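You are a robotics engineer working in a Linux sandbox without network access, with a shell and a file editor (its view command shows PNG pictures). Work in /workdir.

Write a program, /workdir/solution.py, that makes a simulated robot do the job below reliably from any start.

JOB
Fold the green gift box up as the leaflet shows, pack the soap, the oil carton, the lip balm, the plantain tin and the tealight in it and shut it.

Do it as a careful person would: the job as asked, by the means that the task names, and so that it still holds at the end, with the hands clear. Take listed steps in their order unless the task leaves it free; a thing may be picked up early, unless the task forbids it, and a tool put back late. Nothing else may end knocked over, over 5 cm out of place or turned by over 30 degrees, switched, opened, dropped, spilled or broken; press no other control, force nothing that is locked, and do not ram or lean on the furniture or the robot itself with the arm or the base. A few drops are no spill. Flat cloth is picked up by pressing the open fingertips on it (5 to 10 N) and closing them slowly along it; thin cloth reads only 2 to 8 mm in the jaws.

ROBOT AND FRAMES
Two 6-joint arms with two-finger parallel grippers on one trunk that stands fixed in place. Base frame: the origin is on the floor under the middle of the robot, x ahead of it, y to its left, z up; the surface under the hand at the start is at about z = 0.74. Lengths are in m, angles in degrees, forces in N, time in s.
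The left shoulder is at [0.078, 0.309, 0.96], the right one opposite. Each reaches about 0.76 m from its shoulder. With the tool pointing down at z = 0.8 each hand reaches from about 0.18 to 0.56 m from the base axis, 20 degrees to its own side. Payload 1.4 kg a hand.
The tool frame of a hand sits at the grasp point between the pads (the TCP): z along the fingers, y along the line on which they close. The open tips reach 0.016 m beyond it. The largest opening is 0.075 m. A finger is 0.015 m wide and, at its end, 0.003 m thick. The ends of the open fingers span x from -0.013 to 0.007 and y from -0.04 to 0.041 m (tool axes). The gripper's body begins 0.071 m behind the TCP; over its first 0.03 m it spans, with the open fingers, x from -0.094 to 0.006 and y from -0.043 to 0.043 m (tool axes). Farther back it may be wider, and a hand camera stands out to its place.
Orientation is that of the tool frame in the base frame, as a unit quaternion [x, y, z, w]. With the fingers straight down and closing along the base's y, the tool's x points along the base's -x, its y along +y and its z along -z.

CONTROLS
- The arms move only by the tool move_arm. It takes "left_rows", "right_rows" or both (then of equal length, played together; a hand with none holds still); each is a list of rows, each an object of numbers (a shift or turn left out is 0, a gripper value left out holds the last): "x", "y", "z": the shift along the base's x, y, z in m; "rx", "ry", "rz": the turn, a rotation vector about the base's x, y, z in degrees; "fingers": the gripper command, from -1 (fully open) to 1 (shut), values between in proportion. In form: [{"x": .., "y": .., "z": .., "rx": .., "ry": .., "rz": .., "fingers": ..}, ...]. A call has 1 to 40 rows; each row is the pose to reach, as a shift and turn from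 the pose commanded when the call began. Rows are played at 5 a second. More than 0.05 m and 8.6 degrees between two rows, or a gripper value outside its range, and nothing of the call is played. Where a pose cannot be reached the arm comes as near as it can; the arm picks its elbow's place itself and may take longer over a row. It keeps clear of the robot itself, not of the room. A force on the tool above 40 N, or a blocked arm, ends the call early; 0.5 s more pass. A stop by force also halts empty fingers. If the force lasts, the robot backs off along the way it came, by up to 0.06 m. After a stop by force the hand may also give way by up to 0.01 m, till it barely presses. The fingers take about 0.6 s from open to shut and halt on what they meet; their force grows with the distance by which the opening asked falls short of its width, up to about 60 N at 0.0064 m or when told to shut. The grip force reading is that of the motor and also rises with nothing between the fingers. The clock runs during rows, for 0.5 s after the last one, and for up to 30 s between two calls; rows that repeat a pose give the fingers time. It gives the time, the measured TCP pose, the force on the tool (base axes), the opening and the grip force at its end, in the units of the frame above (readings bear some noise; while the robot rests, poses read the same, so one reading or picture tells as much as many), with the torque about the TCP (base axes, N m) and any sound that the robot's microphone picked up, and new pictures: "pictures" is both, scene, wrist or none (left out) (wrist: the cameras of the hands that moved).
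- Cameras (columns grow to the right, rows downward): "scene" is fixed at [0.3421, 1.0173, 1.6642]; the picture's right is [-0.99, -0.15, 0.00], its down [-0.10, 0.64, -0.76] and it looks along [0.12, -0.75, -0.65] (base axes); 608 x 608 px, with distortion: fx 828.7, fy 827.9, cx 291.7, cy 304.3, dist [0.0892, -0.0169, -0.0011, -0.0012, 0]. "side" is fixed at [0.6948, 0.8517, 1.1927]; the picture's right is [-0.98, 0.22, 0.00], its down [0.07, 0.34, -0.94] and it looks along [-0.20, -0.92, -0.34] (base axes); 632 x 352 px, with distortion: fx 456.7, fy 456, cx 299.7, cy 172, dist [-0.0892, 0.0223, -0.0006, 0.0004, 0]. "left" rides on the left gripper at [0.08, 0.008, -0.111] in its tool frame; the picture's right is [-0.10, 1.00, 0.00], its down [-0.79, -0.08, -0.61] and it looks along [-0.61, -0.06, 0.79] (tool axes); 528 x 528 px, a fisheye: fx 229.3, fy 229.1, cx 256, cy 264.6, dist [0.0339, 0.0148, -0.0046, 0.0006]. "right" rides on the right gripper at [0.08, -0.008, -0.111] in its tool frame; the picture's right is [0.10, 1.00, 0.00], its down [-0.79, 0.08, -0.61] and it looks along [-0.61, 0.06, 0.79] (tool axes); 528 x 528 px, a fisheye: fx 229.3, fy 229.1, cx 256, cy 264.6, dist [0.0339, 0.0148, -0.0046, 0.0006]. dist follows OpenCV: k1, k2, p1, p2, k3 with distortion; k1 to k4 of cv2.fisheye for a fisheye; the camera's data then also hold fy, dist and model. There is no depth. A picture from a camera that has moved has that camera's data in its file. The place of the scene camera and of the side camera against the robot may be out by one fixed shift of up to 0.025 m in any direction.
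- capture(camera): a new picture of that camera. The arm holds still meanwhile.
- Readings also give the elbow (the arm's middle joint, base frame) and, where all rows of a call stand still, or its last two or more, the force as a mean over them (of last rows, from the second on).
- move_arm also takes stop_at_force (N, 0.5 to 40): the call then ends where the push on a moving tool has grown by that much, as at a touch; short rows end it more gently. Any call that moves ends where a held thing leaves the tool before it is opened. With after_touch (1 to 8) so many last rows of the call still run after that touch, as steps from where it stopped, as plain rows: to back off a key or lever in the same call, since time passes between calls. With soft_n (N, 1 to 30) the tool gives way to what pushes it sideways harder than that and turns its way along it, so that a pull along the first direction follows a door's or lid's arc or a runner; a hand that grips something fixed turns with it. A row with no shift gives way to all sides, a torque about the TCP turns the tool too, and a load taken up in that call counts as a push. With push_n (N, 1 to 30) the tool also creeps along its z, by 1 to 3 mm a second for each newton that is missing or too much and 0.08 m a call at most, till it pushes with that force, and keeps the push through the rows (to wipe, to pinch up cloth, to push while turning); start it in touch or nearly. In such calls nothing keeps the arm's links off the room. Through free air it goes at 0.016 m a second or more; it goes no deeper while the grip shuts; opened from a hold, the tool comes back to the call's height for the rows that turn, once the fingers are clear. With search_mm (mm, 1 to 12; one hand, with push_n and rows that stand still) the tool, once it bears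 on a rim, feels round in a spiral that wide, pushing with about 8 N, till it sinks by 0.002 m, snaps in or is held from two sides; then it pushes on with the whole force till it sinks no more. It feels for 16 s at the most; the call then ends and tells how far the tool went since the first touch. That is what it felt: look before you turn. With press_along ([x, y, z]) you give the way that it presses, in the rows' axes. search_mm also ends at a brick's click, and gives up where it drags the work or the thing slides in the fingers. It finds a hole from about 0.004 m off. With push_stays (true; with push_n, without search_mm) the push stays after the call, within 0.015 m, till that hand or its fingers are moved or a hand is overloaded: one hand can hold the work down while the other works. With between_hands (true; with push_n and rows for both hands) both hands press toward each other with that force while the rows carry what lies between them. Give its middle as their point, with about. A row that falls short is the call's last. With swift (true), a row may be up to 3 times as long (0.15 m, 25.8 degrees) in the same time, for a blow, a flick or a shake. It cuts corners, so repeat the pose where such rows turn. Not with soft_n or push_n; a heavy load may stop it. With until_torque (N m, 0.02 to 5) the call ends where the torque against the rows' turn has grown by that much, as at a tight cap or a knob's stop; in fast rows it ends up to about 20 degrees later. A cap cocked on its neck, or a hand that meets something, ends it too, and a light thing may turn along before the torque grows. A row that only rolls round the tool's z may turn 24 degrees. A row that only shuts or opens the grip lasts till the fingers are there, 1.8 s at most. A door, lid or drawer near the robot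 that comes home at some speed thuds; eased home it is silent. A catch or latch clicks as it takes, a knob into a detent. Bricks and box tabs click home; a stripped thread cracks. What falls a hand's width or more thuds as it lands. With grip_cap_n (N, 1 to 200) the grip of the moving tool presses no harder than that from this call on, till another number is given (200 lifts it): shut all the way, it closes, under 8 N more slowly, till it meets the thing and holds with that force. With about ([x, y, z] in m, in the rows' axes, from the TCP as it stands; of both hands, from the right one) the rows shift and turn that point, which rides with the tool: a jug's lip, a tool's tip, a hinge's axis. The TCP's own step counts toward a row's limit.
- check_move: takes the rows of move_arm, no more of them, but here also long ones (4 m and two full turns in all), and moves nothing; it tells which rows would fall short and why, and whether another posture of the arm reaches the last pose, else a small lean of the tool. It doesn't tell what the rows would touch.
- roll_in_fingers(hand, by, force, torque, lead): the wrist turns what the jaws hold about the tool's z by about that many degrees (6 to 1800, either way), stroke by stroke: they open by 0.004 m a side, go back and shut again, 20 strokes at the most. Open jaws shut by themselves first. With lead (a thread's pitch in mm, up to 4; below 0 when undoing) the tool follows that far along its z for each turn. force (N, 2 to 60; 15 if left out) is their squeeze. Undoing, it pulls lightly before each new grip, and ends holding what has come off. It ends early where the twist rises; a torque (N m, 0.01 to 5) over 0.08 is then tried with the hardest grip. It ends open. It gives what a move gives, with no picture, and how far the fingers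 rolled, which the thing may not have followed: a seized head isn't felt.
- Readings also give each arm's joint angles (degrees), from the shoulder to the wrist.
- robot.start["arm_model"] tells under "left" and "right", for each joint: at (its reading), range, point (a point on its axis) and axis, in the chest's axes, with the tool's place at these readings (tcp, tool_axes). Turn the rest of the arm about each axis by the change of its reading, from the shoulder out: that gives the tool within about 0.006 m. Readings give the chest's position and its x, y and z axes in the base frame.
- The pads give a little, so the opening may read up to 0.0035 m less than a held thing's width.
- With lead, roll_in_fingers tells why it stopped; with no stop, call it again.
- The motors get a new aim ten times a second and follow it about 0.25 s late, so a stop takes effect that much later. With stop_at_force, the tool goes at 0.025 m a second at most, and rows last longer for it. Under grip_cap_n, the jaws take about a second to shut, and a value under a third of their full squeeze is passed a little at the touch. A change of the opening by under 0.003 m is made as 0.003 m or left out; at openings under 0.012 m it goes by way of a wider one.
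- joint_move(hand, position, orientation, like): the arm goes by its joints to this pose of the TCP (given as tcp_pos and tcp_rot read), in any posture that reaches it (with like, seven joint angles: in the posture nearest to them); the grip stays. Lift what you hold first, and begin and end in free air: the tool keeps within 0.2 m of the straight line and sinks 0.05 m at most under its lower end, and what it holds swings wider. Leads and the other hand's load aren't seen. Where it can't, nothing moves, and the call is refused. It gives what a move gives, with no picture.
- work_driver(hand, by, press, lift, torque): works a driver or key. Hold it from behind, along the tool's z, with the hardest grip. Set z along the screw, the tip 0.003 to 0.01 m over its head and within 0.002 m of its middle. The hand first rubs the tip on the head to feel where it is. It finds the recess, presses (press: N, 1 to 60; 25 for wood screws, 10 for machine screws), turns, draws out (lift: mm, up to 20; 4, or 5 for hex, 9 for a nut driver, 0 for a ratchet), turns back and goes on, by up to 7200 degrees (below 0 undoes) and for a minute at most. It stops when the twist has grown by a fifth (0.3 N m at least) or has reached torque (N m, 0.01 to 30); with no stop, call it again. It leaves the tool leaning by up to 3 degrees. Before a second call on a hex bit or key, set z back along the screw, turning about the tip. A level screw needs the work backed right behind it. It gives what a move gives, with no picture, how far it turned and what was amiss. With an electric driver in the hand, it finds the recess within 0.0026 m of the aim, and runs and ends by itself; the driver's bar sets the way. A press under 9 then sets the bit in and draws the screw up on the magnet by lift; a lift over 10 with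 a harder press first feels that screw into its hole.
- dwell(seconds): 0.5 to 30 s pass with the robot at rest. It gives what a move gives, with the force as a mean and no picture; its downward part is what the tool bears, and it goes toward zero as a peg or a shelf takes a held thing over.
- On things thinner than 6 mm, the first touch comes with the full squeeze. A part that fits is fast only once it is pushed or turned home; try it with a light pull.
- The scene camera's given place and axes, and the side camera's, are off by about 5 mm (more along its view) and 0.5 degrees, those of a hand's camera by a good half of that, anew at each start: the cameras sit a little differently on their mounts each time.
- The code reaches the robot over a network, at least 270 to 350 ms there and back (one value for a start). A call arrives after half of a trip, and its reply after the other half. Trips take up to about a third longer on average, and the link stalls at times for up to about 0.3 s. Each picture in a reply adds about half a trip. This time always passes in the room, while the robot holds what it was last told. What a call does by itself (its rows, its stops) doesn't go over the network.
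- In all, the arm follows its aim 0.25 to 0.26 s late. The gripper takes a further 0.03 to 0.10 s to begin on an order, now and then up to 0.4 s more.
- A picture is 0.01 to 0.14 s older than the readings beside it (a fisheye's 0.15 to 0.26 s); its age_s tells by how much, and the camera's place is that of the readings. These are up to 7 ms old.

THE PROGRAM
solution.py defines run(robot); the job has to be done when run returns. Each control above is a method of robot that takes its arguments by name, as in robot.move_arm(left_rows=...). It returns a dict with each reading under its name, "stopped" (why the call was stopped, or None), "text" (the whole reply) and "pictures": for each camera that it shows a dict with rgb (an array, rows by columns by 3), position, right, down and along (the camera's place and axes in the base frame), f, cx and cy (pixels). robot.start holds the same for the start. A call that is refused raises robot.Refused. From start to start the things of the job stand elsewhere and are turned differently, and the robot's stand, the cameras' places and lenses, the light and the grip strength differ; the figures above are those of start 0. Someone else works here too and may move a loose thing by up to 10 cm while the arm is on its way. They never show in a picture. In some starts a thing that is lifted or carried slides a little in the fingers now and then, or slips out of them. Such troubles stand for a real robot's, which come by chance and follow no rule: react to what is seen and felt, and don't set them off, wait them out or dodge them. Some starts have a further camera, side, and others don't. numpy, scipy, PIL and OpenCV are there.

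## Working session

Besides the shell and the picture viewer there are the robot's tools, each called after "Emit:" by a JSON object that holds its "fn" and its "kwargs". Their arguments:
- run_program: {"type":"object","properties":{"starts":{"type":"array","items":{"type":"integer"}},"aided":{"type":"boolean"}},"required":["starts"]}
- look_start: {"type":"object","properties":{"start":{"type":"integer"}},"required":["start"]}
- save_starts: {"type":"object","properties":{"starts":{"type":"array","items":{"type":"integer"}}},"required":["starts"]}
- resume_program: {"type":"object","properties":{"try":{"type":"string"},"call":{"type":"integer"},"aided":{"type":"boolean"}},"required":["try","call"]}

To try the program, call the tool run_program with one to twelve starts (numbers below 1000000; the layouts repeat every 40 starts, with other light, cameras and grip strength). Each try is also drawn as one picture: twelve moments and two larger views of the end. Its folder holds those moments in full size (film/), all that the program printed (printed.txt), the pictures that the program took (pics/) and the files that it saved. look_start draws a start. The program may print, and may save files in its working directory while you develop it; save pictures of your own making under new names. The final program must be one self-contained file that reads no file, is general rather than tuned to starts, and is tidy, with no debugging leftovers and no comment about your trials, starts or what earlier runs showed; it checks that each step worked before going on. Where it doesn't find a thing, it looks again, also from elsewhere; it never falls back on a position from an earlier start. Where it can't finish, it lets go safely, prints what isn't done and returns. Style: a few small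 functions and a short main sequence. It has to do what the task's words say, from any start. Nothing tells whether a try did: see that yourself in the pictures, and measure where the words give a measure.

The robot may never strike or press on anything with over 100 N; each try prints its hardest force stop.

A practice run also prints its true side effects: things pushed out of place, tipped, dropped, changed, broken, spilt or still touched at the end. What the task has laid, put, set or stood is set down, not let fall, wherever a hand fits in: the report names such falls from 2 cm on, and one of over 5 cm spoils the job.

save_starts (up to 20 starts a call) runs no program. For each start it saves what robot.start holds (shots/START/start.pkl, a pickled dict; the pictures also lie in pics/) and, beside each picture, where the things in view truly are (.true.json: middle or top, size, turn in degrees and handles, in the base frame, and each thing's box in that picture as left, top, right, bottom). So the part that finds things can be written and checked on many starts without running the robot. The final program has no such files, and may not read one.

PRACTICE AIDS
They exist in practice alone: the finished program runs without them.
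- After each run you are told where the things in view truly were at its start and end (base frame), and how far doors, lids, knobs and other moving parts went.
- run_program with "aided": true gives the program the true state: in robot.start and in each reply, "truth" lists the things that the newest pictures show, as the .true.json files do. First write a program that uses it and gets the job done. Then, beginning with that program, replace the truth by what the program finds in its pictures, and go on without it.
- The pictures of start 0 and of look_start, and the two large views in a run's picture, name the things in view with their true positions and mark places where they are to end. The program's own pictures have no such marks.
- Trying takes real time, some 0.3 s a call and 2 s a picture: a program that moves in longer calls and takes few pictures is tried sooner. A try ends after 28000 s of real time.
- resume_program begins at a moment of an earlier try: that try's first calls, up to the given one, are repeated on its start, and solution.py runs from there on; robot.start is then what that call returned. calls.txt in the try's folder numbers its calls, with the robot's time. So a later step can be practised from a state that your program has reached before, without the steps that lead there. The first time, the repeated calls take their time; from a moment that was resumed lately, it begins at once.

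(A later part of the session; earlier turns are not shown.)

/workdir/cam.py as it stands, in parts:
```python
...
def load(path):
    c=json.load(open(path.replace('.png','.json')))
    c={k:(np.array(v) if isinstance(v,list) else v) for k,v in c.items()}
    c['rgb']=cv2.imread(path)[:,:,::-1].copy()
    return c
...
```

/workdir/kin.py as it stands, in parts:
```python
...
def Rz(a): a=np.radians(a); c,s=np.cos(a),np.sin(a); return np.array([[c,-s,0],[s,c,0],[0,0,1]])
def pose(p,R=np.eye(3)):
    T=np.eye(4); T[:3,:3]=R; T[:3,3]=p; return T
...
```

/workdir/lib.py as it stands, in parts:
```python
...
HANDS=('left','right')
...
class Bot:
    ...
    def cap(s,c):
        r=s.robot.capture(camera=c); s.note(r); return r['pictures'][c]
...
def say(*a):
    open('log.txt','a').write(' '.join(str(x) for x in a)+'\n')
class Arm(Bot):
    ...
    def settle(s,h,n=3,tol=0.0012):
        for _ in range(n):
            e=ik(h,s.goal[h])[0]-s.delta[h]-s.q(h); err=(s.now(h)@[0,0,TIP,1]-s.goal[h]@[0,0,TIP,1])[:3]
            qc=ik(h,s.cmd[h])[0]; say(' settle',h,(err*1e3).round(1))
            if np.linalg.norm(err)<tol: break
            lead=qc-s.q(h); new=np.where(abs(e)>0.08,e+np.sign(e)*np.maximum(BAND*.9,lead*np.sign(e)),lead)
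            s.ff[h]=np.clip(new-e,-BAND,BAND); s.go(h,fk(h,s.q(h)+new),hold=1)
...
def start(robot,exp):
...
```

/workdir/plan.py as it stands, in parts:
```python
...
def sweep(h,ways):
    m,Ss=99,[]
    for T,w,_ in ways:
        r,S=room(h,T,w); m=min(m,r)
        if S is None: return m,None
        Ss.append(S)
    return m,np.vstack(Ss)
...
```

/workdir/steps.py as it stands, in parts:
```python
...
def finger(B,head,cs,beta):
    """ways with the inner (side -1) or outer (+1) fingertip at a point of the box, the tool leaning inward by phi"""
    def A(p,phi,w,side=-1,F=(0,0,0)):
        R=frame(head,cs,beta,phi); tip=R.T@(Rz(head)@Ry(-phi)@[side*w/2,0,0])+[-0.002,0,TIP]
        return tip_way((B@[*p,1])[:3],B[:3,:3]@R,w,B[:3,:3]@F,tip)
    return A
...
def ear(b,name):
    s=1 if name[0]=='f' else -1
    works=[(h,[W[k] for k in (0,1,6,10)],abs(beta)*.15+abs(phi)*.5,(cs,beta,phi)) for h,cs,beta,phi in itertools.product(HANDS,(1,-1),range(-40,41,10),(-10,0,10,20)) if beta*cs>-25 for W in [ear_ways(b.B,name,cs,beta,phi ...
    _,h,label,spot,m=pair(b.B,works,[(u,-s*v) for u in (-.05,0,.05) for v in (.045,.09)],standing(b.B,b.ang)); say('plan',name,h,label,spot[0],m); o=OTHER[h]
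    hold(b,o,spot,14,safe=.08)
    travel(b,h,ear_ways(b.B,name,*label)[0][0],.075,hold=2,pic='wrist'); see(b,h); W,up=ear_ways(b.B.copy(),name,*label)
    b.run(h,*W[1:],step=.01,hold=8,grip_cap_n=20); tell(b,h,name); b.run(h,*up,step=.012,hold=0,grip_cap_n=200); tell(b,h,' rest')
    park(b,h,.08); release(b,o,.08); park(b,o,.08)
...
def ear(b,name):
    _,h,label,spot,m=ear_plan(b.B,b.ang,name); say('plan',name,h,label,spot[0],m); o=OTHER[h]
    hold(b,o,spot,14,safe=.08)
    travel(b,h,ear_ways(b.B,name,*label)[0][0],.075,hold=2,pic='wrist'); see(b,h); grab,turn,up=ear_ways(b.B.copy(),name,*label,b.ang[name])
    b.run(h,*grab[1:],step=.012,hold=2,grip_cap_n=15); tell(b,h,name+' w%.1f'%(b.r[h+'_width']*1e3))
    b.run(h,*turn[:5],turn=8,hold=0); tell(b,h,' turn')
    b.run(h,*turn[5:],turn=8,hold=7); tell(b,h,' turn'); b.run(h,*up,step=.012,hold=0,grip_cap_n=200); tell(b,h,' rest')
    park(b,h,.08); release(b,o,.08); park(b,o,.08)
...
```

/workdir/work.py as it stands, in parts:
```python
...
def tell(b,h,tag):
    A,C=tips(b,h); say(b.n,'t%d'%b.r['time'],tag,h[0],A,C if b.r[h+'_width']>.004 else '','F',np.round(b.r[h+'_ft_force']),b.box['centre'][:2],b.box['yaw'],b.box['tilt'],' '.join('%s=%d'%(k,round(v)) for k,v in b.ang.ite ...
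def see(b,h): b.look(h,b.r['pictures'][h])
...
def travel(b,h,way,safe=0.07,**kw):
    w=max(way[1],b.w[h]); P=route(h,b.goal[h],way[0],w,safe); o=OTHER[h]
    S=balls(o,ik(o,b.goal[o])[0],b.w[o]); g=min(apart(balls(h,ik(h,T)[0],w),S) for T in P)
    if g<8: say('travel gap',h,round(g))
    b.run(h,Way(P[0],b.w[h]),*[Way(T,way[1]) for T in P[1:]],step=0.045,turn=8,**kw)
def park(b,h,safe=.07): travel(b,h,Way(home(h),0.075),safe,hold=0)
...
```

```bash
cd /workdir; cat box.py cam.py finger.py fit0.py brief.py mock.py; ls runs | tail -20
```

```text
import numpy as np, cv2
from scipy.ndimage import map_coordinates
from kin import *
from cam import camT, proj, proj_c
CARD=0.0028; TABLE=0.74
def _both(half): return half+[(-u,v) for u,v in half[::-1]]
# name: parent, point on crease, crease axis, outline (mm in the flat blank)
PANELS={'floor':(None,(0,0),(1,0),_both([(101.5,66.5),(101.5,-66.5)])),
 'front':('floor',(0,66.5),(1,0),_both([(100.3,115.5),(100.3,66.5)])),
 'top':('front',(0,115.5),(1,0),_both([(97.5,122.4),(97.5,115.5)])),
 'inner':('top',(0,122.4),(1,0),_both([(37,169.5),(38,172.5),(71,172.5),(72,169.5),(94.6,169.5),(97.5,122.4)])),
 'back':('floor',(0,-66.5),(-1,0),_both([(100.3,-66.5),(100.3,-115.7)])),
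 'lid':('back',(0,-115.7),(-1,0),_both([(97,-115.7),(97,-238.6)])),
 'flap':('lid',(0,-238.6),(-1,0),_both([(90.5,-238.6),(79.8,-276)]))}
for g,n in ((1,'+'),(-1,'-')):
    m=lambda pts:[(g*u,v) for u,v in pts][::g]
    PANELS['side'+n]=('floor',(g*101.5,0),(0,-g),m([(101.5,63.2),(149.1,63.2),(149.1,-63.2),(101.5,-63.2)]))
    PANELS['fear'+n]=('side'+n,(0,63.2),(1,0),m([(103,123.3),(137.7,123.3),(147.3,103),(147.4,63.2),(103,63.2)]))
    PANELS['bear'+n]=('side'+n,(0,-63.2),(-1,0),m([(103,-63.2),(147.4,-63.2),(147.3,-97),(138,-117.1),(103,-117.1)]))
    PANELS['wing'+n]=('lid',(g*97,0),(0,-g),m([(97,-119.8),(110.6,-125.8),(120.8,-136.4),(130.4,-151.7),(136.9,-167),(136.9,-213),(97,-229)]))
NAMES=list(PANELS)
TRUE={'front wall':'front','wall top':'top','inner wall':'inner','back wall':'back','lid':'lid','lid flap':'flap'}
for s,n in (('left','+'),('right','-')): TRUE.update({s+' side':'side'+n,s+' front ear':'fear'+n,s+' back ear':'bear'+n,s+' lid wing':'wing'+n})
def panel_poses(ang):
    out={'floor':np.eye(4)}
    for n,(par,p,a,_) in PANELS.items():
        if par:
            t=ang.get(n,0.); R=Rx(t*a[0]) if a[0] else Ry(t*a[1]); c=np.array([p[0]/1e3,p[1]/1e3,CARD/2])
            out[n]=out[par]@pose(c-R@c,R)
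    return out
def _samples(step=4.):
    P,N,I=[],[],[]
    for k,(_,_,_,poly) in enumerate(PANELS.values()):
        poly=np.array(poly,float)
        for a,b in zip(poly,np.roll(poly,-1,0)):
            l=np.linalg.norm(b-a); m=int(l/step) if l>8 else 0
            for s in (np.arange(m)+.5)/max(m,1): P.append([*(a+s*(b-a))/1e3,0]); N.append([(a-b)[1]/l,(b-a)[0]/l,0]); I.append(k)
    return np.array(P),np.array(N),np.array(I)
EP,EN,EI=_samples()
def place(Ts,I,P): return np.einsum('nij,nj->ni',Ts[I,:3,:3],P)+Ts[I,:3,3]
def stack(C,ang):
    pp=panel_poses(ang); return C@np.array([pp[n] for n in NAMES])
def hidden(Ts,X,skip=None):
    """points X (camera frame) that some panel hides; panels in Ts are given in the camera frame"""
    out=np.zeros(len(X),bool)
    for k,n in enumerate(NAMES):
        Ti=np.linalg.inv(Ts[k]); o=Ti[:3,3]; d=X@Ti[:3,:3].T
        t=(CARD/2-o[2])/np.where(abs(d[:,2])<1e-9,1e-9,d[:,2]); q=(o[:2]+t[:,None]*d[:,:2])*1e3
        poly=cv2.convexHull(np.float32(PANELS[n][3]),clockwise=False)[:,0]; e=np.roll(poly,-1,0)-poly
        ins=((e[:,0]*(q[:,None,1]-poly[:,1])-e[:,1]*(q[:,None,0]-poly[:,0]))>=0).all(1)&(t>0)&(t<1)
        out|=ins if skip is None else ins&(skip!=k)
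    return out
def rim(c,Ts,outline=True):
    """model edge points on the silhouette: panel coords, panel index, pixel, outward normal"""
    X=place(Ts,EI,EP); up=Ts[EI,:3,2]; Nw=np.einsum('nij,nj->ni',Ts[EI,:3,:3],EN)
    top=((X*Nw).sum(1)*(X*up).sum(1))<0
    P=EP+top[:,None]*[0,0,CARD]; X=place(Ts,EI,P); uv=proj_c(c,X)
    tn=proj_c(c,X+np.cross(up,Nw)*1e-4)-uv; n=np.c_[tn[:,1],-tn[:,0]]; n/=np.linalg.norm(n,axis=1)[:,None]+1e-12
    side=np.cross(np.cross(up,Nw),X); side/=np.linalg.norm(side,axis=1)[:,None]
    side*=np.sign((side*(Nw+np.where(top,1,-1)[:,None]*up)).sum(1))[:,None]
    n*=np.sign(((proj_c(c,X+side*1e-4)-uv)*n).sum(1))[:,None]
    h,w=c['rgb'].shape[:2]; r=np.linalg.norm(X,axis=1)
    ok=(uv>5).all(1)&(uv[:,0]<w-5)&(uv[:,1]<h-5)&(X[:,2]>0.42*r)
    off=side*(3.5*r/c['f'])[:,None]
    ok&=~hidden(Ts,(X+off)*9)&~hidden(Ts,(X+off*.4)*9) if outline else ~hidden(Ts,X*.985,EI)
    return P[ok],EI[ok],uv[ok],n[ok]
def prep(c):
    if 'green' not in c:
        f=cv2.GaussianBlur(c['rgb'].astype(np.float32),(0,0),0.7)
        c['green']=(f[...,1]-f[...,0])/(f[...,1]+f[...,0]+20); c['value']=f.max(-1)
    return c
def edges(c,uv,n,R):
    s=np.arange(-R-2.5,R+2.6,.5); Q=uv[:,None]+s[None,:,None]*n[:,None]
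    G,V=(map_coordinates(c[k],[Q[...,1],Q[...,0]],order=1) for k in ('green','value'))
    cr=(G[:,4:-6]>0.02)&(G[:,5:-5]<=0.02)&(G[:,10:]<-0.05)&(G[:,:-10]>0.08)&(V[:,10:]>45)
    k=np.argmin(np.where(cr,abs(s[4:-6]),999),1); i=np.arange(len(k)); ok=cr[i,k]; k=k+4
    return ok,uv+(s[k]+.5*(G[i,k]-0.02)/(G[i,k]-G[i,k+1]+1e-9))[:,None]*n
def fit(views,x0,cov,radii=(20,12,7,4,3,2)):
    """views: (picture, function from the parameters to the panels' poses in its camera frame)"""
    x=x0.copy(); W=np.linalg.inv(cov); sd=np.sqrt(np.diag(cov))
    for R in radii:
        obs=[]
        for c,f in views:
            P,I,uv,n=rim(prep(c),f(x)); ok,E=edges(c,uv,n,R); obs.append((c,f,P[ok],I[ok],E[ok],n[ok],len(ok)))
        res=lambda x:np.concatenate([((proj_c(c,place(f(x),I,P))-E)*n).sum(1) for c,f,P,I,E,n,_ in obs])
        r=res(x); J=np.array([(res(x+np.eye(len(x))[k]*sd[k]*1e-3)-r)/(sd[k]*1e-3) for k in range(len(x))]).T
        dx=np.zeros(len(x)); sc=max(R/4,.5)
        for _ in range(5):
            w=1/(1+((r+J@dx)/sc)**2)/(3*sc)**2; H=J.T@(J*w[:,None])+W
            dx=-np.linalg.solve(H,J.T@(w*r)+W@(x-x0))
        x=x+dx
    r=res(x)
    return x,np.linalg.inv(H),int((abs(r)<1).sum()),sum(o[-1] for o in obs)
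def draw(c,Ts,scale=1):
    im=cv2.resize(c['rgb'][:,:,::-1],None,fx=scale,fy=scale,interpolation=cv2.INTER_CUBIC)
    for o,col in ((False,(255,0,255)),(True,(0,0,255))):
        for p in rim(c,Ts,o)[2]: cv2.circle(im,tuple(np.round(((p+.5)*scale-.5)*8).astype(int).tolist()),6,col,-1,cv2.LINE_AA,3)
    return im
import numpy as np, cv2, json, pickle
def load(path):
    c=json.load(open(path.replace('.png','.json')))
    c={k:(np.array(v) if isinstance(v,list) else v) for k,v in c.items()}
    c['rgb']=cv2.imread(path)[:,:,::-1].copy()
    return c
def camT(c):
    T=np.eye(4); R=np.c_[c['right'],c['down'],c['along']]
    u,_,vt=np.linalg.svd(R); T[:3,:3]=u@vt; T[:3,3]=c['position']; return T
def proj_c(c,P):
    x,y,z=P[...,0],P[...,1],P[...,2]; d=c.get('dist',np.zeros(5))
    if c.get('model')=='fisheye':
        r=np.hypot(x,y)+1e-12; t=np.arctan2(r,z); t2=t*t
        s=t*(1+t2*(d[0]+t2*(d[1]+t2*(d[2]+t2*d[3]))))/r
        a,b=x*s,y*s
    else:
        a,b=x/z,y/z; r2=a*a+b*b; k=1+r2*(d[0]+r2*(d[1]+r2*d[4]))
        a,b=a*k+2*d[2]*a*b+d[3]*(r2+2*a*a),b*k+d[2]*(r2+2*b*b)+2*d[3]*a*b
    return np.stack([c['f']*a+c['cx'],c.get('fy',c['f'])*b+c['cy']],-1)
def proj(c,P,T=None):
    T=camT(c) if T is None else T
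    return proj_c(c,(np.asarray(P)-T[:3,3])@T[:3,:3])
def rays_c(c,uv):
    uv=np.asarray(uv,float); K=np.array([[c['f'],0,c['cx']],[0,c.get('fy',c['f']),c['cy']],[0,0,1]])
    if c.get('model')=='fisheye':
        a=(uv[...,0]-c['cx'])/c['f']; b=(uv[...,1]-c['cy'])/c['fy']; r=np.hypot(a,b)+1e-12; t=r.copy(); d=c['dist']
        for _ in range(12):
            t2=t*t; t=r/(1+t2*(d[0]+t2*(d[1]+t2*(d[2]+t2*d[3]))))
        return np.stack([a/r*np.sin(t),b/r*np.sin(t),np.cos(t)],-1)
    p=cv2.undistortPoints(uv.reshape(-1,1,2),K,np.array(c['dist'],float)).reshape(uv.shape)
    v=np.concatenate([p,np.ones(p.shape[:-1]+(1,))],-1); return v/np.linalg.norm(v,axis=-1,keepdims=True)
def sample(c,P,T=None):
    uv=proj(c,P,T).astype(np.float32)
    return cv2.remap(c['rgb'],uv[...,0],uv[...,1],cv2.INTER_CUBIC)
def pinhole(c,look,up,fov=50,n=600,T=None):
    T=camT(c) if T is None else T
    z=np.asarray(look)-T[:3,3]; z/=np.linalg.norm(z); x=np.cross(z,up); x/=np.linalg.norm(x); y=np.cross(z,x)
    g=np.linspace(-1,1,n)*np.tan(np.radians(fov/2)); X,Y=np.meshgrid(g,g)
    return sample(c,T[:3,3]+z+X[...,None]*x+Y[...,None]*y,T)
import glob, os
def loadrun(d):
    L=pickle.load(open(d+'/log.pkl','rb'))
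    for name in ['left','right','scene','side']:
        fs=[f for f in sorted(glob.glob(d+f'/pics/*_{name}.png')) if not os.path.basename(f).startswith('000')]
        rs=[r for r in L if name in r['pictures']]
        for r,f in zip(rs[::-1],fs[::-1]): r['pictures'][name]['rgb']=cv2.imread(f)[:,:,::-1].copy(); r['pictures'][name]['file']=f
    return L
import numpy as np, cv2
from scipy.ndimage import map_coordinates
from scipy.spatial.transform import Rotation as Rot
from kin import pose
from cam import proj
# outline of a finger as its camera sees it (tool frame, mm; y from the pad's face)
OUT=np.array([[-36,0,-30],[-31.1,0,-22],[-27.3,0,-16],[-23.6,0,-10],[-20.3,0,-5],[-17.1,0,0],[-12.9,0,5],[-7.6,0,11],[-5,.3,15.4],[6,3.6,8],[6,5.1,0],[6,6.9,-10],[6,8.9,-16],[6,11.4,-22],[6,14.8,-30],[6,18.1,-38.]])
def outline(c,M,w,O):
    uv=np.array([proj(c,(O+[0,w*500,0])*[1,g,1]/1e3,M) for g in (1,-1)]); t=np.gradient(uv,axis=1)
    n=np.stack([-t[...,1],t[...,0]],-1)*np.array([-1,1])[:,None,None]
    return uv.reshape(-1,2),(n/np.linalg.norm(n,axis=-1,keepdims=True)).reshape(-1,2)
def mount(c,M,w,O=OUT):
    V=np.log(cv2.GaussianBlur(c['rgb'].astype(np.float32),(0,0),0.7).max(-1)+60); x=np.zeros(6); sd=np.array([3,3,3,.3,.3,.3])
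    at=lambda x:M@pose(x[:3]/1e3,Rot.from_rotvec(x[3:],degrees=True).as_matrix())
    for R in (18,12,8,5,3,2,2):
        uv,n=outline(c,at(x),w,O); s=np.arange(-R,R+.01,.1); Q=uv[:,None]+s[:,None]*n[:,None]
        g=lambda d:map_coordinates(V,(Q+d*n[:,None]).T[::-1],order=1).T
        G=g(1)-g(-1); G=G-.5*np.maximum(g(-2)-4.9,0); k=G.argmax(1); r=s[k]; ok=G.max(1)>.15
        J=np.array([((outline(c,at(x+e*.01),w,O)[0]-uv)*n).sum(1)/.01 for e in np.eye(6)]).T; dx=np.zeros(6)
        for _ in range(6):
            W=ok/(1+((r-J@dx)/max(R/5,.4))**2)/max(R/5,.4)**2
            dx=np.linalg.solve(J.T@(J*W[:,None])+np.diag(1/sd**2),J.T@(W*r)-x/sd**2)
        x=x+dx
    return at(x),x,np.where(ok,r-J@dx,np.nan)
from cam import *; from mont import *; from lib import *
from scipy.optimize import least_squares
from scipy.ndimage import map_coordinates
half=np.array([(0,169.7),(37,169.7),(38,172.5),(71,172.5),(72,169.7),(95,169.7),(98,122),None,(103,123),(138,123),(147,103),(147.5,64),(149,64),(149,-64),(147.5,-64),(147,-97),(139,-116.5),(103.5,-116.5),None,(97,-120),(110,-127),(120,-137),(130,-152),(137,-167),(137,-213),(97,-229),None,(91,-238),(81,-276),(0,-276)],dtype=object)
segs=[]
for a,b in zip(half[:-1],half[1:]):
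    if a is None or b is None: continue
    segs.append((np.array(a)/1e3,np.array(b)/1e3))
P=[];N=[];ID=[]
for k,(a,b) in enumerate(segs):
    l=np.linalg.norm(b-a)
    if l<0.005: continue
    n=np.array([-(b-a)[1],(b-a)[0]])/l; m=max(2,int(l/0.004))
    for s in (np.arange(m)+.5)/m:
        for g in (1,-1): P.append((a+s*(b-a))*[g,1]); N.append(n*[g,1]); ID.append((k,s))
P=np.array(P);N=np.array(N);ID=np.array(ID)
def green(rgb):
    f=cv2.GaussianBlur(rgb.astype(np.float32),(0,0),0.7); return (f[...,1]-f[...,0])/(f[...,1]+f[...,0]+20), f.max(-1)
def fitcam(c,B,T,th=0.003,show=None):
    g,v=green(c['rgb']); Nw=np.c_[N,0*N[:,0]]@B[:3,:3].T
    for R in (25,15,8,4,3):
        top=np.c_[P,np.full(len(P),th)]@B[:3,:3].T+B[:3,3]
        vis=((T[:3,3]-top)*Nw).sum(1)>0
        X=top-vis[:,None]*B[:3,2]*th
        uv=proj(c,X,T); tn=proj(c,X+np.cross(B[:3,2],Nw)*1e-4,T)-uv; n=np.c_[tn[:,1],-tn[:,0]]; n/=np.linalg.norm(n,axis=1)[:,None]
        n*=np.sign(((proj(c,X+Nw*1e-4,T)-uv)*n).sum(1))[:,None]
        s=np.arange(-R,R+.1,.5); Q=uv[:,None]+s[None,:,None]*n[:,None]
        G=map_coordinates(g,[Q[...,1],Q[...,0]],order=1); V=map_coordinates(v,[Q[...,1],Q[...,0]],order=1)
        cr=(G[:,:-1]>0.02)&(G[:,1:]<=0.02); k=np.argmin(np.where(cr,abs(s[:-1]),99),1); i=np.arange(len(k))
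        ok=cr[i,k]&(G[i,np.minimum(k+5,len(s)-1)]<-0.05)&(G[i,np.maximum(k-4,0)]>0.08)&(V[i,np.minimum(k+5,len(s)-1)]>70)
        off=s[k]+.5*(G[i,k]-0.02)/(G[i,k]-G[i,k+1]+1e-9); E=uv+off[:,None]*n
        mk=lambda x: pose(T[:3,3]+x[:3],rm(np.degrees(x[3:]))@T[:3,:3])
        res=lambda x:((proj(c,X[ok],mk(x))-E[ok])*n[ok]).sum(1)
        o=least_squares(res,np.zeros(6),loss='soft_l1',f_scale=max(.5,R/8)); T=mk(o.x)
    scale=((proj(c,X+Nw*1e-3,T)-proj(c,X,T))*n).sum(1)
    return T,o.fun,ok,scale
if __name__=='__main__':
    L=loadrun('runs/004_start3'); acc=[]
    pv=np.array([0.44,-0.255]); a=np.degrees(np.arctan2(0.499-0.44,0.146+0.255)); print(a)
    B=pose([0.4774,0.001,0.74],Rz(-a))
    for r in L[:20]:
        for h,c in r['pictures'].items():
            T0=camT(c); T,e,ok,sc=fitcam(c,B,T0); Tr=read(r,h); Tt=T@np.linalg.inv(T0)@Tr
            acc.append(np.c_[ID[ok],-e/sc[ok]])
            print(h[0],q6(r[h+'_joint angles']),ok.sum(),'rms %.2f'%e.std(),'dp',((Tt-Tr)[:3,3]*1e3).round(1),'dR',rv(Tt[:3,:3]@Tr[:3,:3].T).round(1),'| cmd-read q',(ik(h,r['cmd'][h])[0]-q6(r[h+'_joint angles'])).round(1))
    acc=np.vstack(acc)
    for k in np.unique(acc[:,0]):
        m=acc[acc[:,0]==k]; print(segs[int(k)][0]*1e3,segs[int(k)][1]*1e3,[np.median(m[(m[:,1]>=x)&(m[:,1]<=x+.34),2]).round(1) for x in (0,.33,.66)])
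"""short form of the newest run's logs: only what changed"""
import sys,glob,re
n=sorted(glob.glob('/workdir/runs/*'))[-1].split('/')[-1][:3]; drop=sys.argv[1] if len(sys.argv)>1 and sys.argv[1] else 'settle|look'
for d in sorted(glob.glob(f'/workdir/runs/{n}_*')):
    if len(sys.argv)>2 and not d.endswith('start'+sys.argv[2]): continue
    print('==',d[14:]); old={}; box=''
    for l in open(d+'/log.txt'):
        if re.search(drop,l) or re.match(r'\s*(File|\^|~|y"|out=|s\.play|say\()',l): continue
        A=dict(re.findall(r'(\w+[+-]?)=(-?\d+)',l)); l=re.sub(r'\w+[+-]?=-?\d+','',l)
        if re.match(r'\d+ t',l):
            l=re.sub(r' F \[[^]]*\]','',l.rstrip()); m=re.search(r'\[[-\d.]+, [-\d.]+\] [-\d.]+ [-\d.]+',l)
            if m and m.group()==box: l=l.replace(box,'')
            elif m: box=m.group()
            l=re.sub(r'\[[-\d. ]+\]',lambda m:'('+' '.join('%.0f'%float(x) for x in m.group()[1:-1].split())+')',l)
            l+=' '+' '.join(f'{k}={A.get(k,0)}' for k in {**old,**A} if abs(int(A.get(k,0))-int(old.get(k,0)))>1); old={**{k:0 for k in old},**A}
        print(re.sub(r'\s+',' ',l).replace('[ ','[').replace(' ]',']')[:190])
"""kinematic stand-in that only catches coding errors and reach problems"""
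import sys,os,pickle,json,glob,re; sys.path.insert(0,'/workdir')
import numpy as np
from scipy.spatial.transform import Rotation as Rot
S=int(sys.argv[1]); os.makedirs(f'/tmp/mock_start{S}',exist_ok=True); os.chdir(f'/tmp/mock_start{S}'); open('log.txt','w')
import lib, kin
lib.Arm.look=lambda s,h,c=None:s.ang.update({k:(s.ang.get(k,0)+31)%124 if k[:4] in ("side","wing","flap") else 0 for k in lib.NAMES[1:]})
lib.Arm.truth=(lambda f:lambda s,r:None if s.ang else f(s,r))(lib.Arm.truth)
class R:
    def __init__(s):
        s.start=pickle.load(open(f'/workdir/shots/{S%40}/start.pkl','rb')); s.start['truth']=[t for f in glob.glob(f'/workdir/shots/{S%40}/pics/*.true.json') for t in json.load(open(f))['things']]
        s.r=dict(s.start); s.k=0
    def move_arm(s,pictures='none',**kw):
        for h in ('left','right'):
            rows=kw.get(h+'_rows')
            if not rows: continue
            P=np.array([[r[k] for k in ('x','y','z')] for r in rows]); assert len(rows)<=40 and np.linalg.norm(np.diff(np.r_[[[0,0,0]],P],axis=0),axis=1).max()<0.05
            r=rows[-1]; s.r[h+'_tcp_pos']=np.array(s.r[h+'_tcp_pos'])+P[-1]; s.r[h+'_tcp_rot']=(Rot.from_rotvec([r['rx'],r['ry'],r['rz']],degrees=True)*Rot.from_quat(s.r[h+'_tcp_rot'])).as_quat()
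            if 'fingers' in r: s.r[h+'_width']=(1-r['fingers'])*.0375
            s.r['time']+=len(rows)*.2+.9; s.k+=1; s.r[h+'_gripper_force']=8 if s.r[h+'_width']>.04 else 0
        s.r['stopped']=None; s.r['text']='time'; return dict(s.r)
    def dwell(s,seconds): return dict(s.r)
    def capture(s,camera): return dict(s.r)
import runpy; r=R(); runpy.run_path('/workdir/solution.py')['run'](r); print('time',r.r['time'],'calls',r.k)
print(''.join(l for l in open('log.txt') if not re.match(r' settle|\d+ ',l)))
031_start76
032_start104
032_start24
032_start64
033_start24
033_start30
033_start37
033_start5
034_start24
034_start64
035_start17
035_start24
035_start28
035_start30
035_start34
035_start36
036_start28
036_start34
037_start34
038_start34
```

View /workdir/start0/pics/000_scene.png

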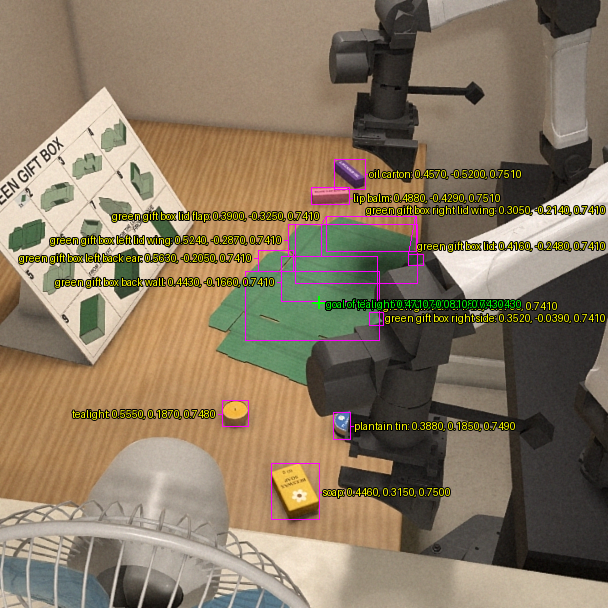

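```bash
cd /workdir; ls -t v | head -50; ls pics | head; ls runs/036_start34 runs/036_start34/film; cat runs/036_start34/calls.txt | head -5; nproc; free -g
```

```text
a.png
runs/036_start34:
calls.txt
film
film.png
log.pkl
log.txt
look003_right.png
look009_right.png
look015_right.png
look021_right.png
look027_right.png
look031_right.png
look035_right.png
look039_right.png
look044_right.png
look050_right.png
look056_right.png
look060_right.png
look064_right.png
look068_right.png
look069_right.png
look075_right.png
look079_right.png
look083_right.png
look087_right.png
look088_right.png
look094_right.png
look098_right.png
look102_right.png
look106_right.png
look111_right.png
look112_right.png
look118_right.png
look124_right.png
look130_right.png
look134_right.png
look138_right.png
look142_right.png
look144_left.png
look150_left.png
pics
printed.txt
snaps.pkl
solution.py

runs/036_start34/film:
00_0s.png
01_26s.png
02_56s.png
03_76s.png
04_106s.png
05_136s.png
06_173s.png
07_219s.png
08_281s.png
09_331s.png
10_417s.png
11_494s.png
1 3.9 s move_arm
2 8.3 s move_arm
3 12.2 s move_arm
4 14.4 s move_arm
5 15.6 s move_arm
2
               total        used        free      shared  buff/cache   available
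Mem:               3           0           3           0           0           3
Swap:              0           0           0
```

```bash
cd /workdir; cat > /tmp/leaf.py <<'E'
import sys; sys.path.insert(0,'/workdir')
from cam import *
import glob, pickle
best=[]
for s in range(40):
    r=pickle.load(open(f'/workdir/shots/{s}/start.pkl','rb'))
    print(s, list(r['pictures']), end='; ')
E
python3 /tmp/leaf.py; cat mont.py; cat shots/0/pics/000_scene.true.json | head -80
```

```text
0 ['scene', 'right', 'left', 'side']; 1 ['scene', 'right', 'left', 'side']; 2 ['scene', 'right', 'left', 'side']; 3 ['scene', 'right', 'left', 'side']; 4 ['scene', 'right', 'left', 'side']; 5 ['scene', 'right', 'left', 'side']; 6 ['scene', 'right', 'left', 'side']; 7 ['scene', 'right', 'left', 'side']; 8 ['scene', 'right', 'left', 'side']; 9 ['scene', 'right', 'left', 'side']; 10 ['scene', 'right', 'left', 'side']; 11 ['scene', 'right', 'left', 'side']; 12 ['scene', 'right', 'left', 'side']; 13 ['scene', 'right', 'left', 'side']; 14 ['scene', 'right', 'left', 'side']; 15 ['scene', 'right', 'left', 'side']; 16 ['scene', 'right', 'left', 'side']; 17 ['scene', 'right', 'left', 'side']; 18 ['scene', 'right', 'left', 'side']; 19 ['scene', 'right', 'left', 'side']; 20 ['scene', 'right', 'left', 'side']; 21 ['scene', 'right', 'left', 'side']; 22 ['scene', 'right', 'left', 'side']; 23 ['scene', 'right', 'left', 'side']; 24 ['scene', 'right', 'left', 'side']; 25 ['scene', 'right', 'left', 'side']; 26 ['scene', 'right', 'left', 'side']; 27 ['scene', 'right', 'left', 'side']; 28 ['scene', 'right', 'left', 'side']; 29 ['scene', 'right', 'left', 'side']; 30 ['scene', 'right', 'left', 'side']; 31 ['scene', 'right', 'left', 'side']; 32 ['scene', 'right', 'left', 'side']; 33 ['scene', 'right', 'left', 'side'];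 34 ['scene', 'right', 'left', 'side']; 35 ['scene', 'right', 'left', 'side']; 36 ['scene', 'right', 'left', 'side']; 37 ['scene', 'right', 'left', 'side']; 38 ['scene', 'right', 'left', 'side']; 39 ['scene', 'right', 'left', 'side']; import sys, cv2, numpy as np
def mont(files, cols, size=None, labels=None):
    ims=[cv2.imread(f) if isinstance(f,str) else f for f in files]
    if size: ims=[cv2.resize(i,(size,int(size*i.shape[0]/i.shape[1])),interpolation=cv2.INTER_AREA if size<i.shape[1] else cv2.INTER_CUBIC) for i in ims]
    h=max(i.shape[0] for i in ims); w=max(i.shape[1] for i in ims)
    rows=(len(ims)+cols-1)//cols
    out=np.zeros((rows*h,cols*w,3),np.uint8)
    for k,i in enumerate(ims):
        r,c=divmod(k,cols); out[r*h:r*h+i.shape[0],c*w:c*w+i.shape[1]]=i
        if labels: cv2.putText(out,str(labels[k]),(c*w+4,r*h+16),0,0.55,(0,255,255),2)
    return out
{"time_s": 0.0, "things": [{"name": "green gift box", "centre": [0.472, -0.079, 0.741], "size": [0.203, 0.133, 0.003], "yaw": 162.0, "tilt": 0, "foot_top_z": [0.74, 0.743], "box": [245, 271, 379, 340]}, {"name": "soap", "centre": [0.446, 0.315, 0.75], "size": [0.044, 0.07, 0.021], "yaw": 31.0, "tilt": 0, "foot_top_z": [0.74, 0.761], "box": [271, 463, 319, 519]}, {"name": "green gift box inside", "top": [0.471, -0.081, 0.743], "size": [0.176, 0.096], "yaw": 162.0}, {"name": "oil carton", "centre": [0.457, -0.52, 0.751], "size": [0.023, 0.084, 0.022], "yaw": 39.0, "tilt": 0, "foot_top_z": [0.74, 0.762], "box": [334, 159, 365, 189]}, {"name": "lip balm", "centre": [0.488, -0.429, 0.751], "size": [0.023, 0.074, 0.022], "yaw": 105.0, "tilt": 0, "foot_top_z": [0.74, 0.762], "box": [311, 187, 349, 204]}, {"name": "plantain tin", "centre": [0.388, 0.185, 0.749], "size": [0.04, 0.04, 0.019], "yaw": -114.0, "tilt":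 0, "foot_top_z": [0.74, 0.759], "box": [333, 412, 350, 439]}, {"name": "tealight", "centre": [0.555, 0.187, 0.748], "size": [0.038, 0.038, 0.017], "yaw": -119.0, "tilt": 0, "foot_top_z": [0.74, 0.757], "box": [222, 400, 248, 426]}, {"name": "lavender oil bottle", "centre": [0.23, 0.66, 0.94], "size": [0.032, 0.032, 0.08], "yaw": -140.0, "tilt": 0, "foot_top_z": [0.9, 0.98]}, {"name": "green gift box right lid wing", "centre": [0.305, -0.214, 0.741], "handles": [[0.288, -0.22, 0.741]], "moves": "turns", "axis": [0.32, 0.95, 0.0], "pivot": [0.324, -0.217, 0.741], "now": 0.0, "shut_open": [90.0, 0.0], "box": [408, 254, 423, 265]}, {"name": "green gift box right back ear", "centre": [0.324, -0.126, 0.741], "handles": [[0.321, -0.147, 0.741]], "moves": "turns", "axis": [-0.95, 0.32, 0.0], "pivot": [0.332, -0.099, 0.741], "now": 0.0, "shut_open": [90.0, 0.0]}, {"name": "green gift box lid", "centre": [0.416, -0.248, 0.741], "moves": "turns", "axis": [-0.95, 0.32, 0.0], "pivot": [0.435, -0.189, 0.741], "now": -0.0, "shut_open": [90.0, 0.0], "box": [295, 224, 417, 283]}, {"name": "green gift box back wall", "centre": [0.443, -0.166, 0.741], "moves": "turns", "axis": [-0.95, 0.32, 0.0], "pivot": [0.451, -0.143, 0.741], "now": -0.0, "shut_open": [90.0, 0.0], "box": [281, 256, 377, 301]}, {"name": "green gift box lid flap", "centre": [0.39, -0.325, 0.741], "handles": [[0.386, -0.337, 0.741]], "moves": "turns", "axis": [-0.95, 0.32, 0.0], "pivot": [0.396, -0.306, 0.741], "now": 0.0, "shut_open": [90.0, 0.0], "box": [326, 216, 416, 251]}, {"name": "green gift box right side", "centre": [0.352, -0.039, 0.741], "moves": "turns", "axis": [0.32, 0.95, 0.0], "pivot": [0.376, -0.047, 0.741], "now": 0.0, "shut_open": [90.0, 0.0], "box": [369, 312, 383, 325]}, {"name": "green gift box left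 lid wing", "centre": [0.524, -0.287, 0.741], "handles": [[0.534, -0.302, 0.741]], "moves": "turns", "axis": [-0.32, -0.95, 0.0], "pivot": [0.508, -0.278, 0.741], "now": 0.0, "shut_open": [90.0, 0.0], "box": [288, 224, 321, 256]}, {"name": "green gift box left back ear", "centre": [0.563, -0.205, 0.741], "handles": [[0.547, -0.222, 0.741]], "moves": "turns", "axis": [-0.95, 0.32, 0.0], "pivot": [0.572, -0.18, 0.741], "now": 0.0, "shut_open": [90.0, 0.0], "box": [258, 250, 293, 271]}]}
```

View /workdir/runs/036_start34/film.png

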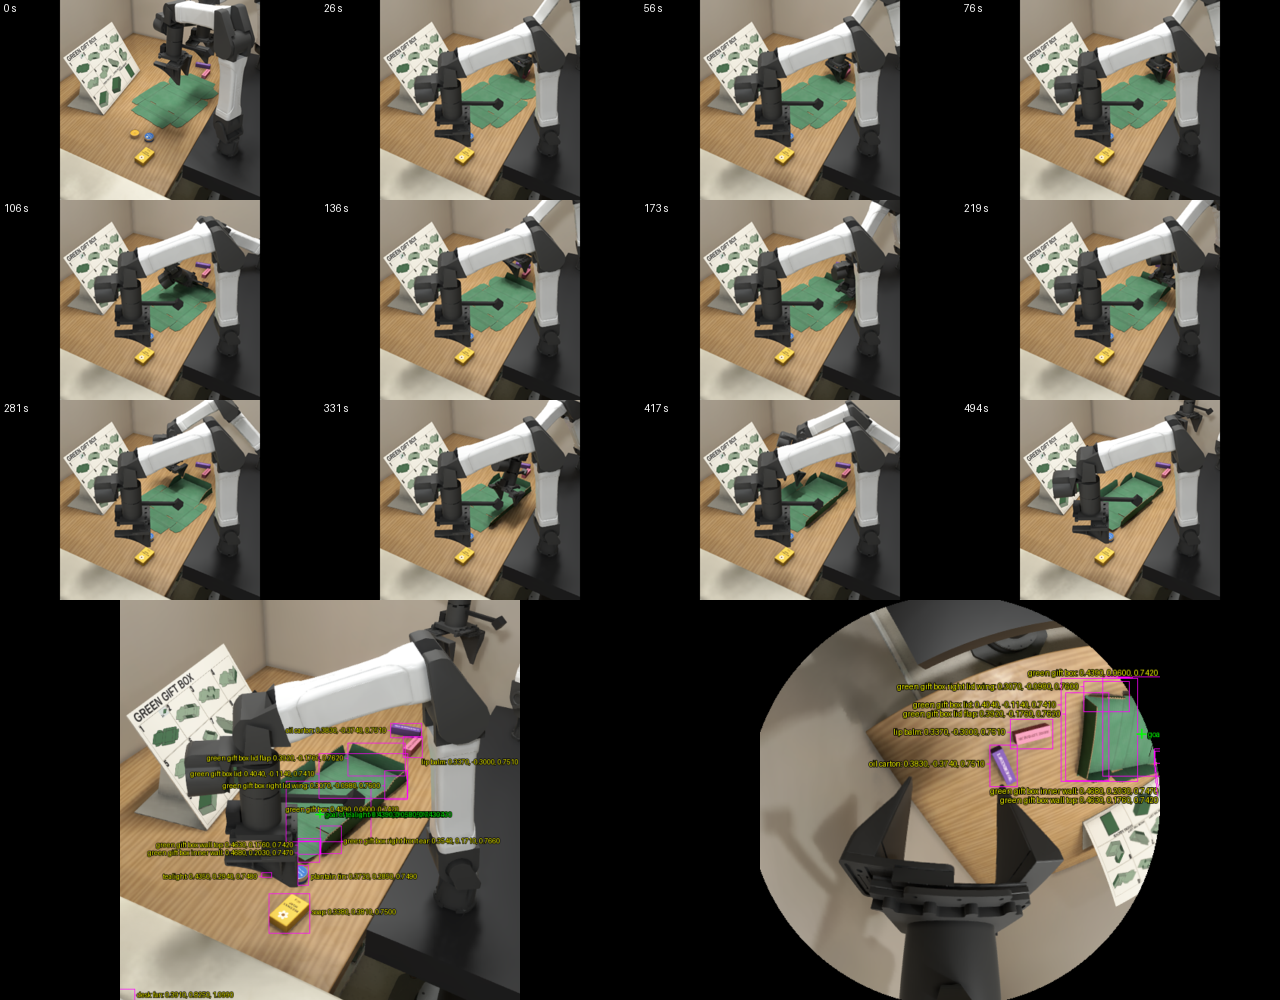

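```bash
cd /workdir; cat /tmp/lay.py; cat > /tmp/cl.py <<'E'
import sys; sys.path.insert(0,'/workdir'); sys.path.insert(0,'/tmp')
from lay import L
from kin import *
from box import *
import cv2
im=np.full((900,700,3),255,np.uint8)
px=lambda p:(int((p[0]-.1)*1000),int(450-(p[1]+.02)*850))
for s,T in enumerate(L):
    b=T['green gift box']; B=pose([*b['centre'][:2],.74],Rz(b['yaw']-180))
    o=[]
    for n in ('soap','oil carton','lip balm','plantain tin','tealight'):
        c=np.array(T[n]['centre']); o.append('%5.2f %5.2f|'%(c[0],c[1]))
    print('%2d %.2f %5.2f %3d |'%(s,*b['centre'][:2],(b['yaw'])%360-180),*o)
E
python3 /tmp/cl.py
```

```text
import sys; sys.path.insert(0,'/workdir')
import json
from kin import *
L=[]
for s in range(40):
    T={}
    for c in ('scene','left','right','side'):
        try:
            for t in json.load(open(f'/workdir/shots/{s}/pics/000_{c}.true.json'))['things']: T[t['name']]=t
        except FileNotFoundError: pass
    L.append(T)
def gp(w): return np.array([[x,g*(w*500+t),z] for g in (1,-1) for x,t,z in ((6,26,-55),(-88,26,-55))]+[[x,y,-71] for x in (-94,6) for y in (-43,43)]+[[95,0,-100]])/1e3
def score(h,B,mid,head,cs,beta,Lp,lean=34):
    m=99; out=Rz(head)@[1,0,0]
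    for phi,w,r in ((-3,Lp+.01,0),(lean,Lp,0),(0,0,Lp-.018),(40,0,Lp-.018)):
        R=Rz(head)@Ry(-phi)@Rx(beta)@Rz(90*cs)@D; n=Rz(head)@Ry(-phi)
        T=B@pose(np.array([*mid,0.003])+n@[w/2,0,r]-R@[0,0,0.016],R)
        P=gp(w)@T[:3,:3].T+T[:3,3]
        m=min(m,ik(h,T)[1],(P[:,2].min()-0.745)*1e3,((P[:,0]-0.17)*1e3)[P[:,2]>0.82].min(initial=99))
    return m
def best(B,mid,head,Lp,span=0.04):
    t=Rz(head)@[0,1,0]
    return max((round(score(h,B,np.array(mid)+t[:2]*o,head,cs,b,Lp)),-abs(b),h[0],cs,b,o) for h in ('left','right') for cs in (1,-1) for b in range(-40,41,10) for o in (-span,0,span))
if __name__=='__main__':
  for s,T in enumerate(L):
    b=T['green gift box']; B=pose([*b['centre'][:2],.74],Rz(b['yaw']-180))
    f=lambda r:'%4d %s%+d b%3d'%(r[0],r[2],r[3],r[4])
    print('%2d'%s,b['centre'][:2],round((b['yaw'])%360-180),'near',f(best(B,(-.1015,0),180,.0476)),'far',f(best(B,(.1015,0),0,.0476)),'flap',f(best(B,(0,-.2386),-90,.0374,.06)),'nw',f(best(B,(-.097,-.19),180,.04,.01)),'fw',f(best(B,(.097,-.19),0,.04,.01)))
 0 0.47 -0.08 -18 |  0.45  0.32|  0.46 -0.52|  0.49 -0.43|  0.39  0.18|  0.56  0.19|
 1 0.49 -0.08  -7 |  0.44  0.28|  0.47 -0.49|  0.50 -0.42|  0.42  0.17|  0.49  0.17|
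 2 0.43 -0.00   6 |  0.37  0.37|  0.33 -0.41|  0.35 -0.32|  0.35  0.29|  0.45  0.28|
 3 0.48  0.00  -8 |  0.41  0.37|  0.40 -0.38|  0.39 -0.32|  0.34  0.29|  0.49  0.30|
 4 0.46  0.00 -14 |  0.39  0.38|  0.41 -0.37|  0.44 -0.31|  0.36  0.27|  0.48  0.29|
 5 0.42 -0.02 -13 |  0.39  0.38|  0.41 -0.45|  0.44 -0.37|  0.40  0.25|  0.46  0.23|
 6 0.41  0.04  -9 |  0.37  0.43|  0.37 -0.36|  0.36 -0.27|  0.29  0.32|  0.41  0.34|
 7 0.48  0.01  10 |  0.47  0.38|  0.46 -0.39|  0.44 -0.31|  0.40  0.30|  0.52  0.30|
 8 0.49  0.00 -11 |  0.47  0.40|  0.45 -0.39|  0.48 -0.33|  0.43  0.31|  0.56  0.33|
 9 0.49  0.10  -1 |  0.49  0.40|  0.49 -0.42|  0.51 -0.32|  0.48  0.32|  0.59  0.32|
10 0.37  0.07  24 |  0.34  0.48|  0.35 -0.35|  0.35 -0.25|  0.32  0.37|  0.41  0.32|
11 0.43  0.08  -9 |  0.40  0.39|  0.41 -0.36|  0.46 -0.28|  0.39  0.31|  0.49  0.30|
12 0.41 -0.02   5 |  0.41  0.36|  0.39 -0.41|  0.41 -0.32|  0.39  0.24|  0.52  0.26|
13 0.45 -0.05  17 |  0.45  0.32|  0.43 -0.44|  0.40 -0.38|  0.34  0.22|  0.50  0.24|
14 0.49 -0.06  -3 |  0.44  0.33|  0.48 -0.46|  0.49 -0.41|  0.41  0.22|  0.50  0.17|
15 0.52  0.04 -13 |  0.50  0.34|  0.50 -0.43|  0.56 -0.34|  0.45  0.24|  0.61  0.26|
16 0.43  0.01  -7 |  0.41  0.39|  0.39 -0.39|  0.39 -0.31|  0.34  0.30|  0.49  0.30|
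17 0.38 -0.01   3 |  0.38  0.38|  0.30 -0.48|  0.40 -0.37|  0.31  0.23|  0.42  0.27|
18 0.46  0.07   7 |  0.41  0.41|  0.47 -0.36|  0.48 -0.30|  0.41  0.30|  0.53  0.30|
19 0.45  0.01  -6 |  0.42  0.36|  0.39 -0.41|  0.39 -0.33|  0.34  0.28|  0.50  0.29|
20 0.34 -0.02  16 |  0.30  0.31|  0.31 -0.47|  0.29 -0.37|  0.29  0.23|  0.39  0.22|
21 0.42  0.10  15 |  0.41  0.40|  0.43 -0.41|  0.44 -0.31|  0.34  0.32|  0.49  0.33|
22 0.47 -0.05   0 |  0.47  0.31|  0.47 -0.50|  0.47 -0.42|  0.44  0.17|  0.54  0.19|
23 0.32  0.05  22 |  0.33  0.35|  0.31 -0.41|  0.30 -0.33|  0.24  0.26|  0.40  0.27|
24 0.40 -0.11 -24 |  0.34  0.31|  0.38 -0.52|  0.39 -0.41|  0.34  0.20|  0.46  0.23|
25 0.42  0.09 -25 |  0.38  0.47|  0.39 -0.37|  0.45 -0.23|  0.38  0.35|  0.50  0.34|
26 0.46  0.07  -1 |  0.46  0.39|  0.43 -0.42|  0.46 -0.29|  0.42  0.32|  0.55  0.33|
27 0.43 -0.01  -4 |  0.41  0.30|  0.40 -0.49|  0.40 -0.40|  0.42  0.22|  0.51  0.23|
28 0.41 -0.03  -6 |  0.34  0.36|  0.38 -0.43|  0.39 -0.36|  0.31  0.28|  0.44  0.28|
29 0.33  0.07  -2 |  0.33  0.39|  0.30 -0.39|  0.32 -0.32|  0.24  0.28|  0.40  0.33|
30 0.38  0.02  -6 |  0.39  0.40|  0.37 -0.37|  0.36 -0.31|  0.37  0.31|  0.44  0.32|
31 0.42  0.10  -7 |  0.42  0.40|  0.41 -0.40|  0.41 -0.29|  0.36  0.32|  0.47  0.32|
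32 0.47 -0.08  20 |  0.49  0.28|  0.45 -0.51|  0.45 -0.42|  0.40  0.22|  0.50  0.18|
33 0.43  0.05   1 |  0.39  0.41|  0.39 -0.39|  0.45 -0.29|  0.42  0.28|  0.50  0.33|
34 0.41  0.02 -13 |  0.34  0.38|  0.38 -0.37|  0.34 -0.29|  0.37  0.28|  0.43  0.29|
35 0.48  0.05  -1 |  0.46  0.38|  0.44 -0.41|  0.49 -0.32|  0.41  0.31|  0.53  0.29|
36 0.39 -0.10 -20 |  0.36  0.30|  0.37 -0.46|  0.39 -0.41|  0.29  0.23|  0.41  0.19|
37 0.45 -0.03 -12 |  0.41  0.35|  0.41 -0.45|  0.40 -0.37|  0.38  0.23|  0.51  0.26|
38 0.48  0.07   6 |  0.49  0.39|  0.48 -0.41|  0.48 -0.30|  0.43  0.29|  0.56  0.29|
39 0.37  0.03   3 |  0.37  0.43|  0.37 -0.42|  0.33 -0.30|  0.32  0.29|  0.44  0.27|
```

```bash
cd /workdir; cat >> steps.py <<'E'
def shift(b,goal,name='side-'):
    g=1 if name[-1]=='+' else -1
    def ways(B,cs,beta):
        A=finger(B,90-90*g,cs,beta); th=b.ang[name]
        return lambda z,w:A((g*(.1015+z/np.tan(np.radians(th))),0,z),0,w,0)
    _,h,cs,beta=max((min(25,sweep(h,[ways(B,cs,beta)(z,.03) for B in (b.B,goal) for z in (.025,.08)])[0])-abs(beta)*.2,h,cs,beta) for h in HANDS for cs in (1,-1) for beta in range(-20,21,10))
    say('shift',h,cs,beta,round(_))
    travel(b,h,ways(b.B,cs,beta)(.075,.04),.075,hold=2,pic='wrist'); see(b,h); B=b.B.copy(); A=ways(B,cs,beta)
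    b.run(h,A(.025,.04),A(.025,.012),A(.025,0),step=.012,hold=3,grip_cap_n=15); tell(b,h,'pinch w%.1f'%(b.r[h+'_width']*1e3))
    b.run(h,ways(goal,cs,beta)(.027,0),step=.008,turn=3,hold=1); b.settle(h,1); A=ways(goal,cs,beta)
    b.run(h,A(.026,.015),A(.026,.03),A(.075,.04),step=.012,hold=2,grip_cap_n=200,pic='wrist'); see(b,h); tell(b,h,'moved'); park(b,h,.08)
E
cat > solution.py <<'E'
import sys; sys.path.insert(0,'/workdir')
from steps import *
def run(robot): start(robot,exp)
def exp(b):
    shift(b,pose([.415,.02,TABLE]))
    for n in ('fear-','fear+','bear-','bear+'): ear(b,n)
    b.cap('scene')
E
python3 mock.py 28 | tail -20
```

```text
time 0.0 calls 0
^^^^^^^^^^^^^^^^^^^^^^^^^^^^^^^^^^^^^^^^^^^
  File "/workdir/steps.py", line 196, in <genexpr>
    _,h,cs,beta=max((min(25,sweep(h,[ways(B,cs,beta)(z,.03) for B in (b.B,goal) for z in (.025,.08)])[0])-abs(beta)*.2,h,cs,beta) for h in HANDS for cs in (1,-1) for beta in range(-20,21,10))
                                     ~~~~^^^^^^^^^^^
  File "/workdir/steps.py", line 194, in ways
    A=finger(B,90-90*g,cs,beta); th=b.ang[name]
                                    ~~~~~^^^^^^
KeyError: 'side-'
```

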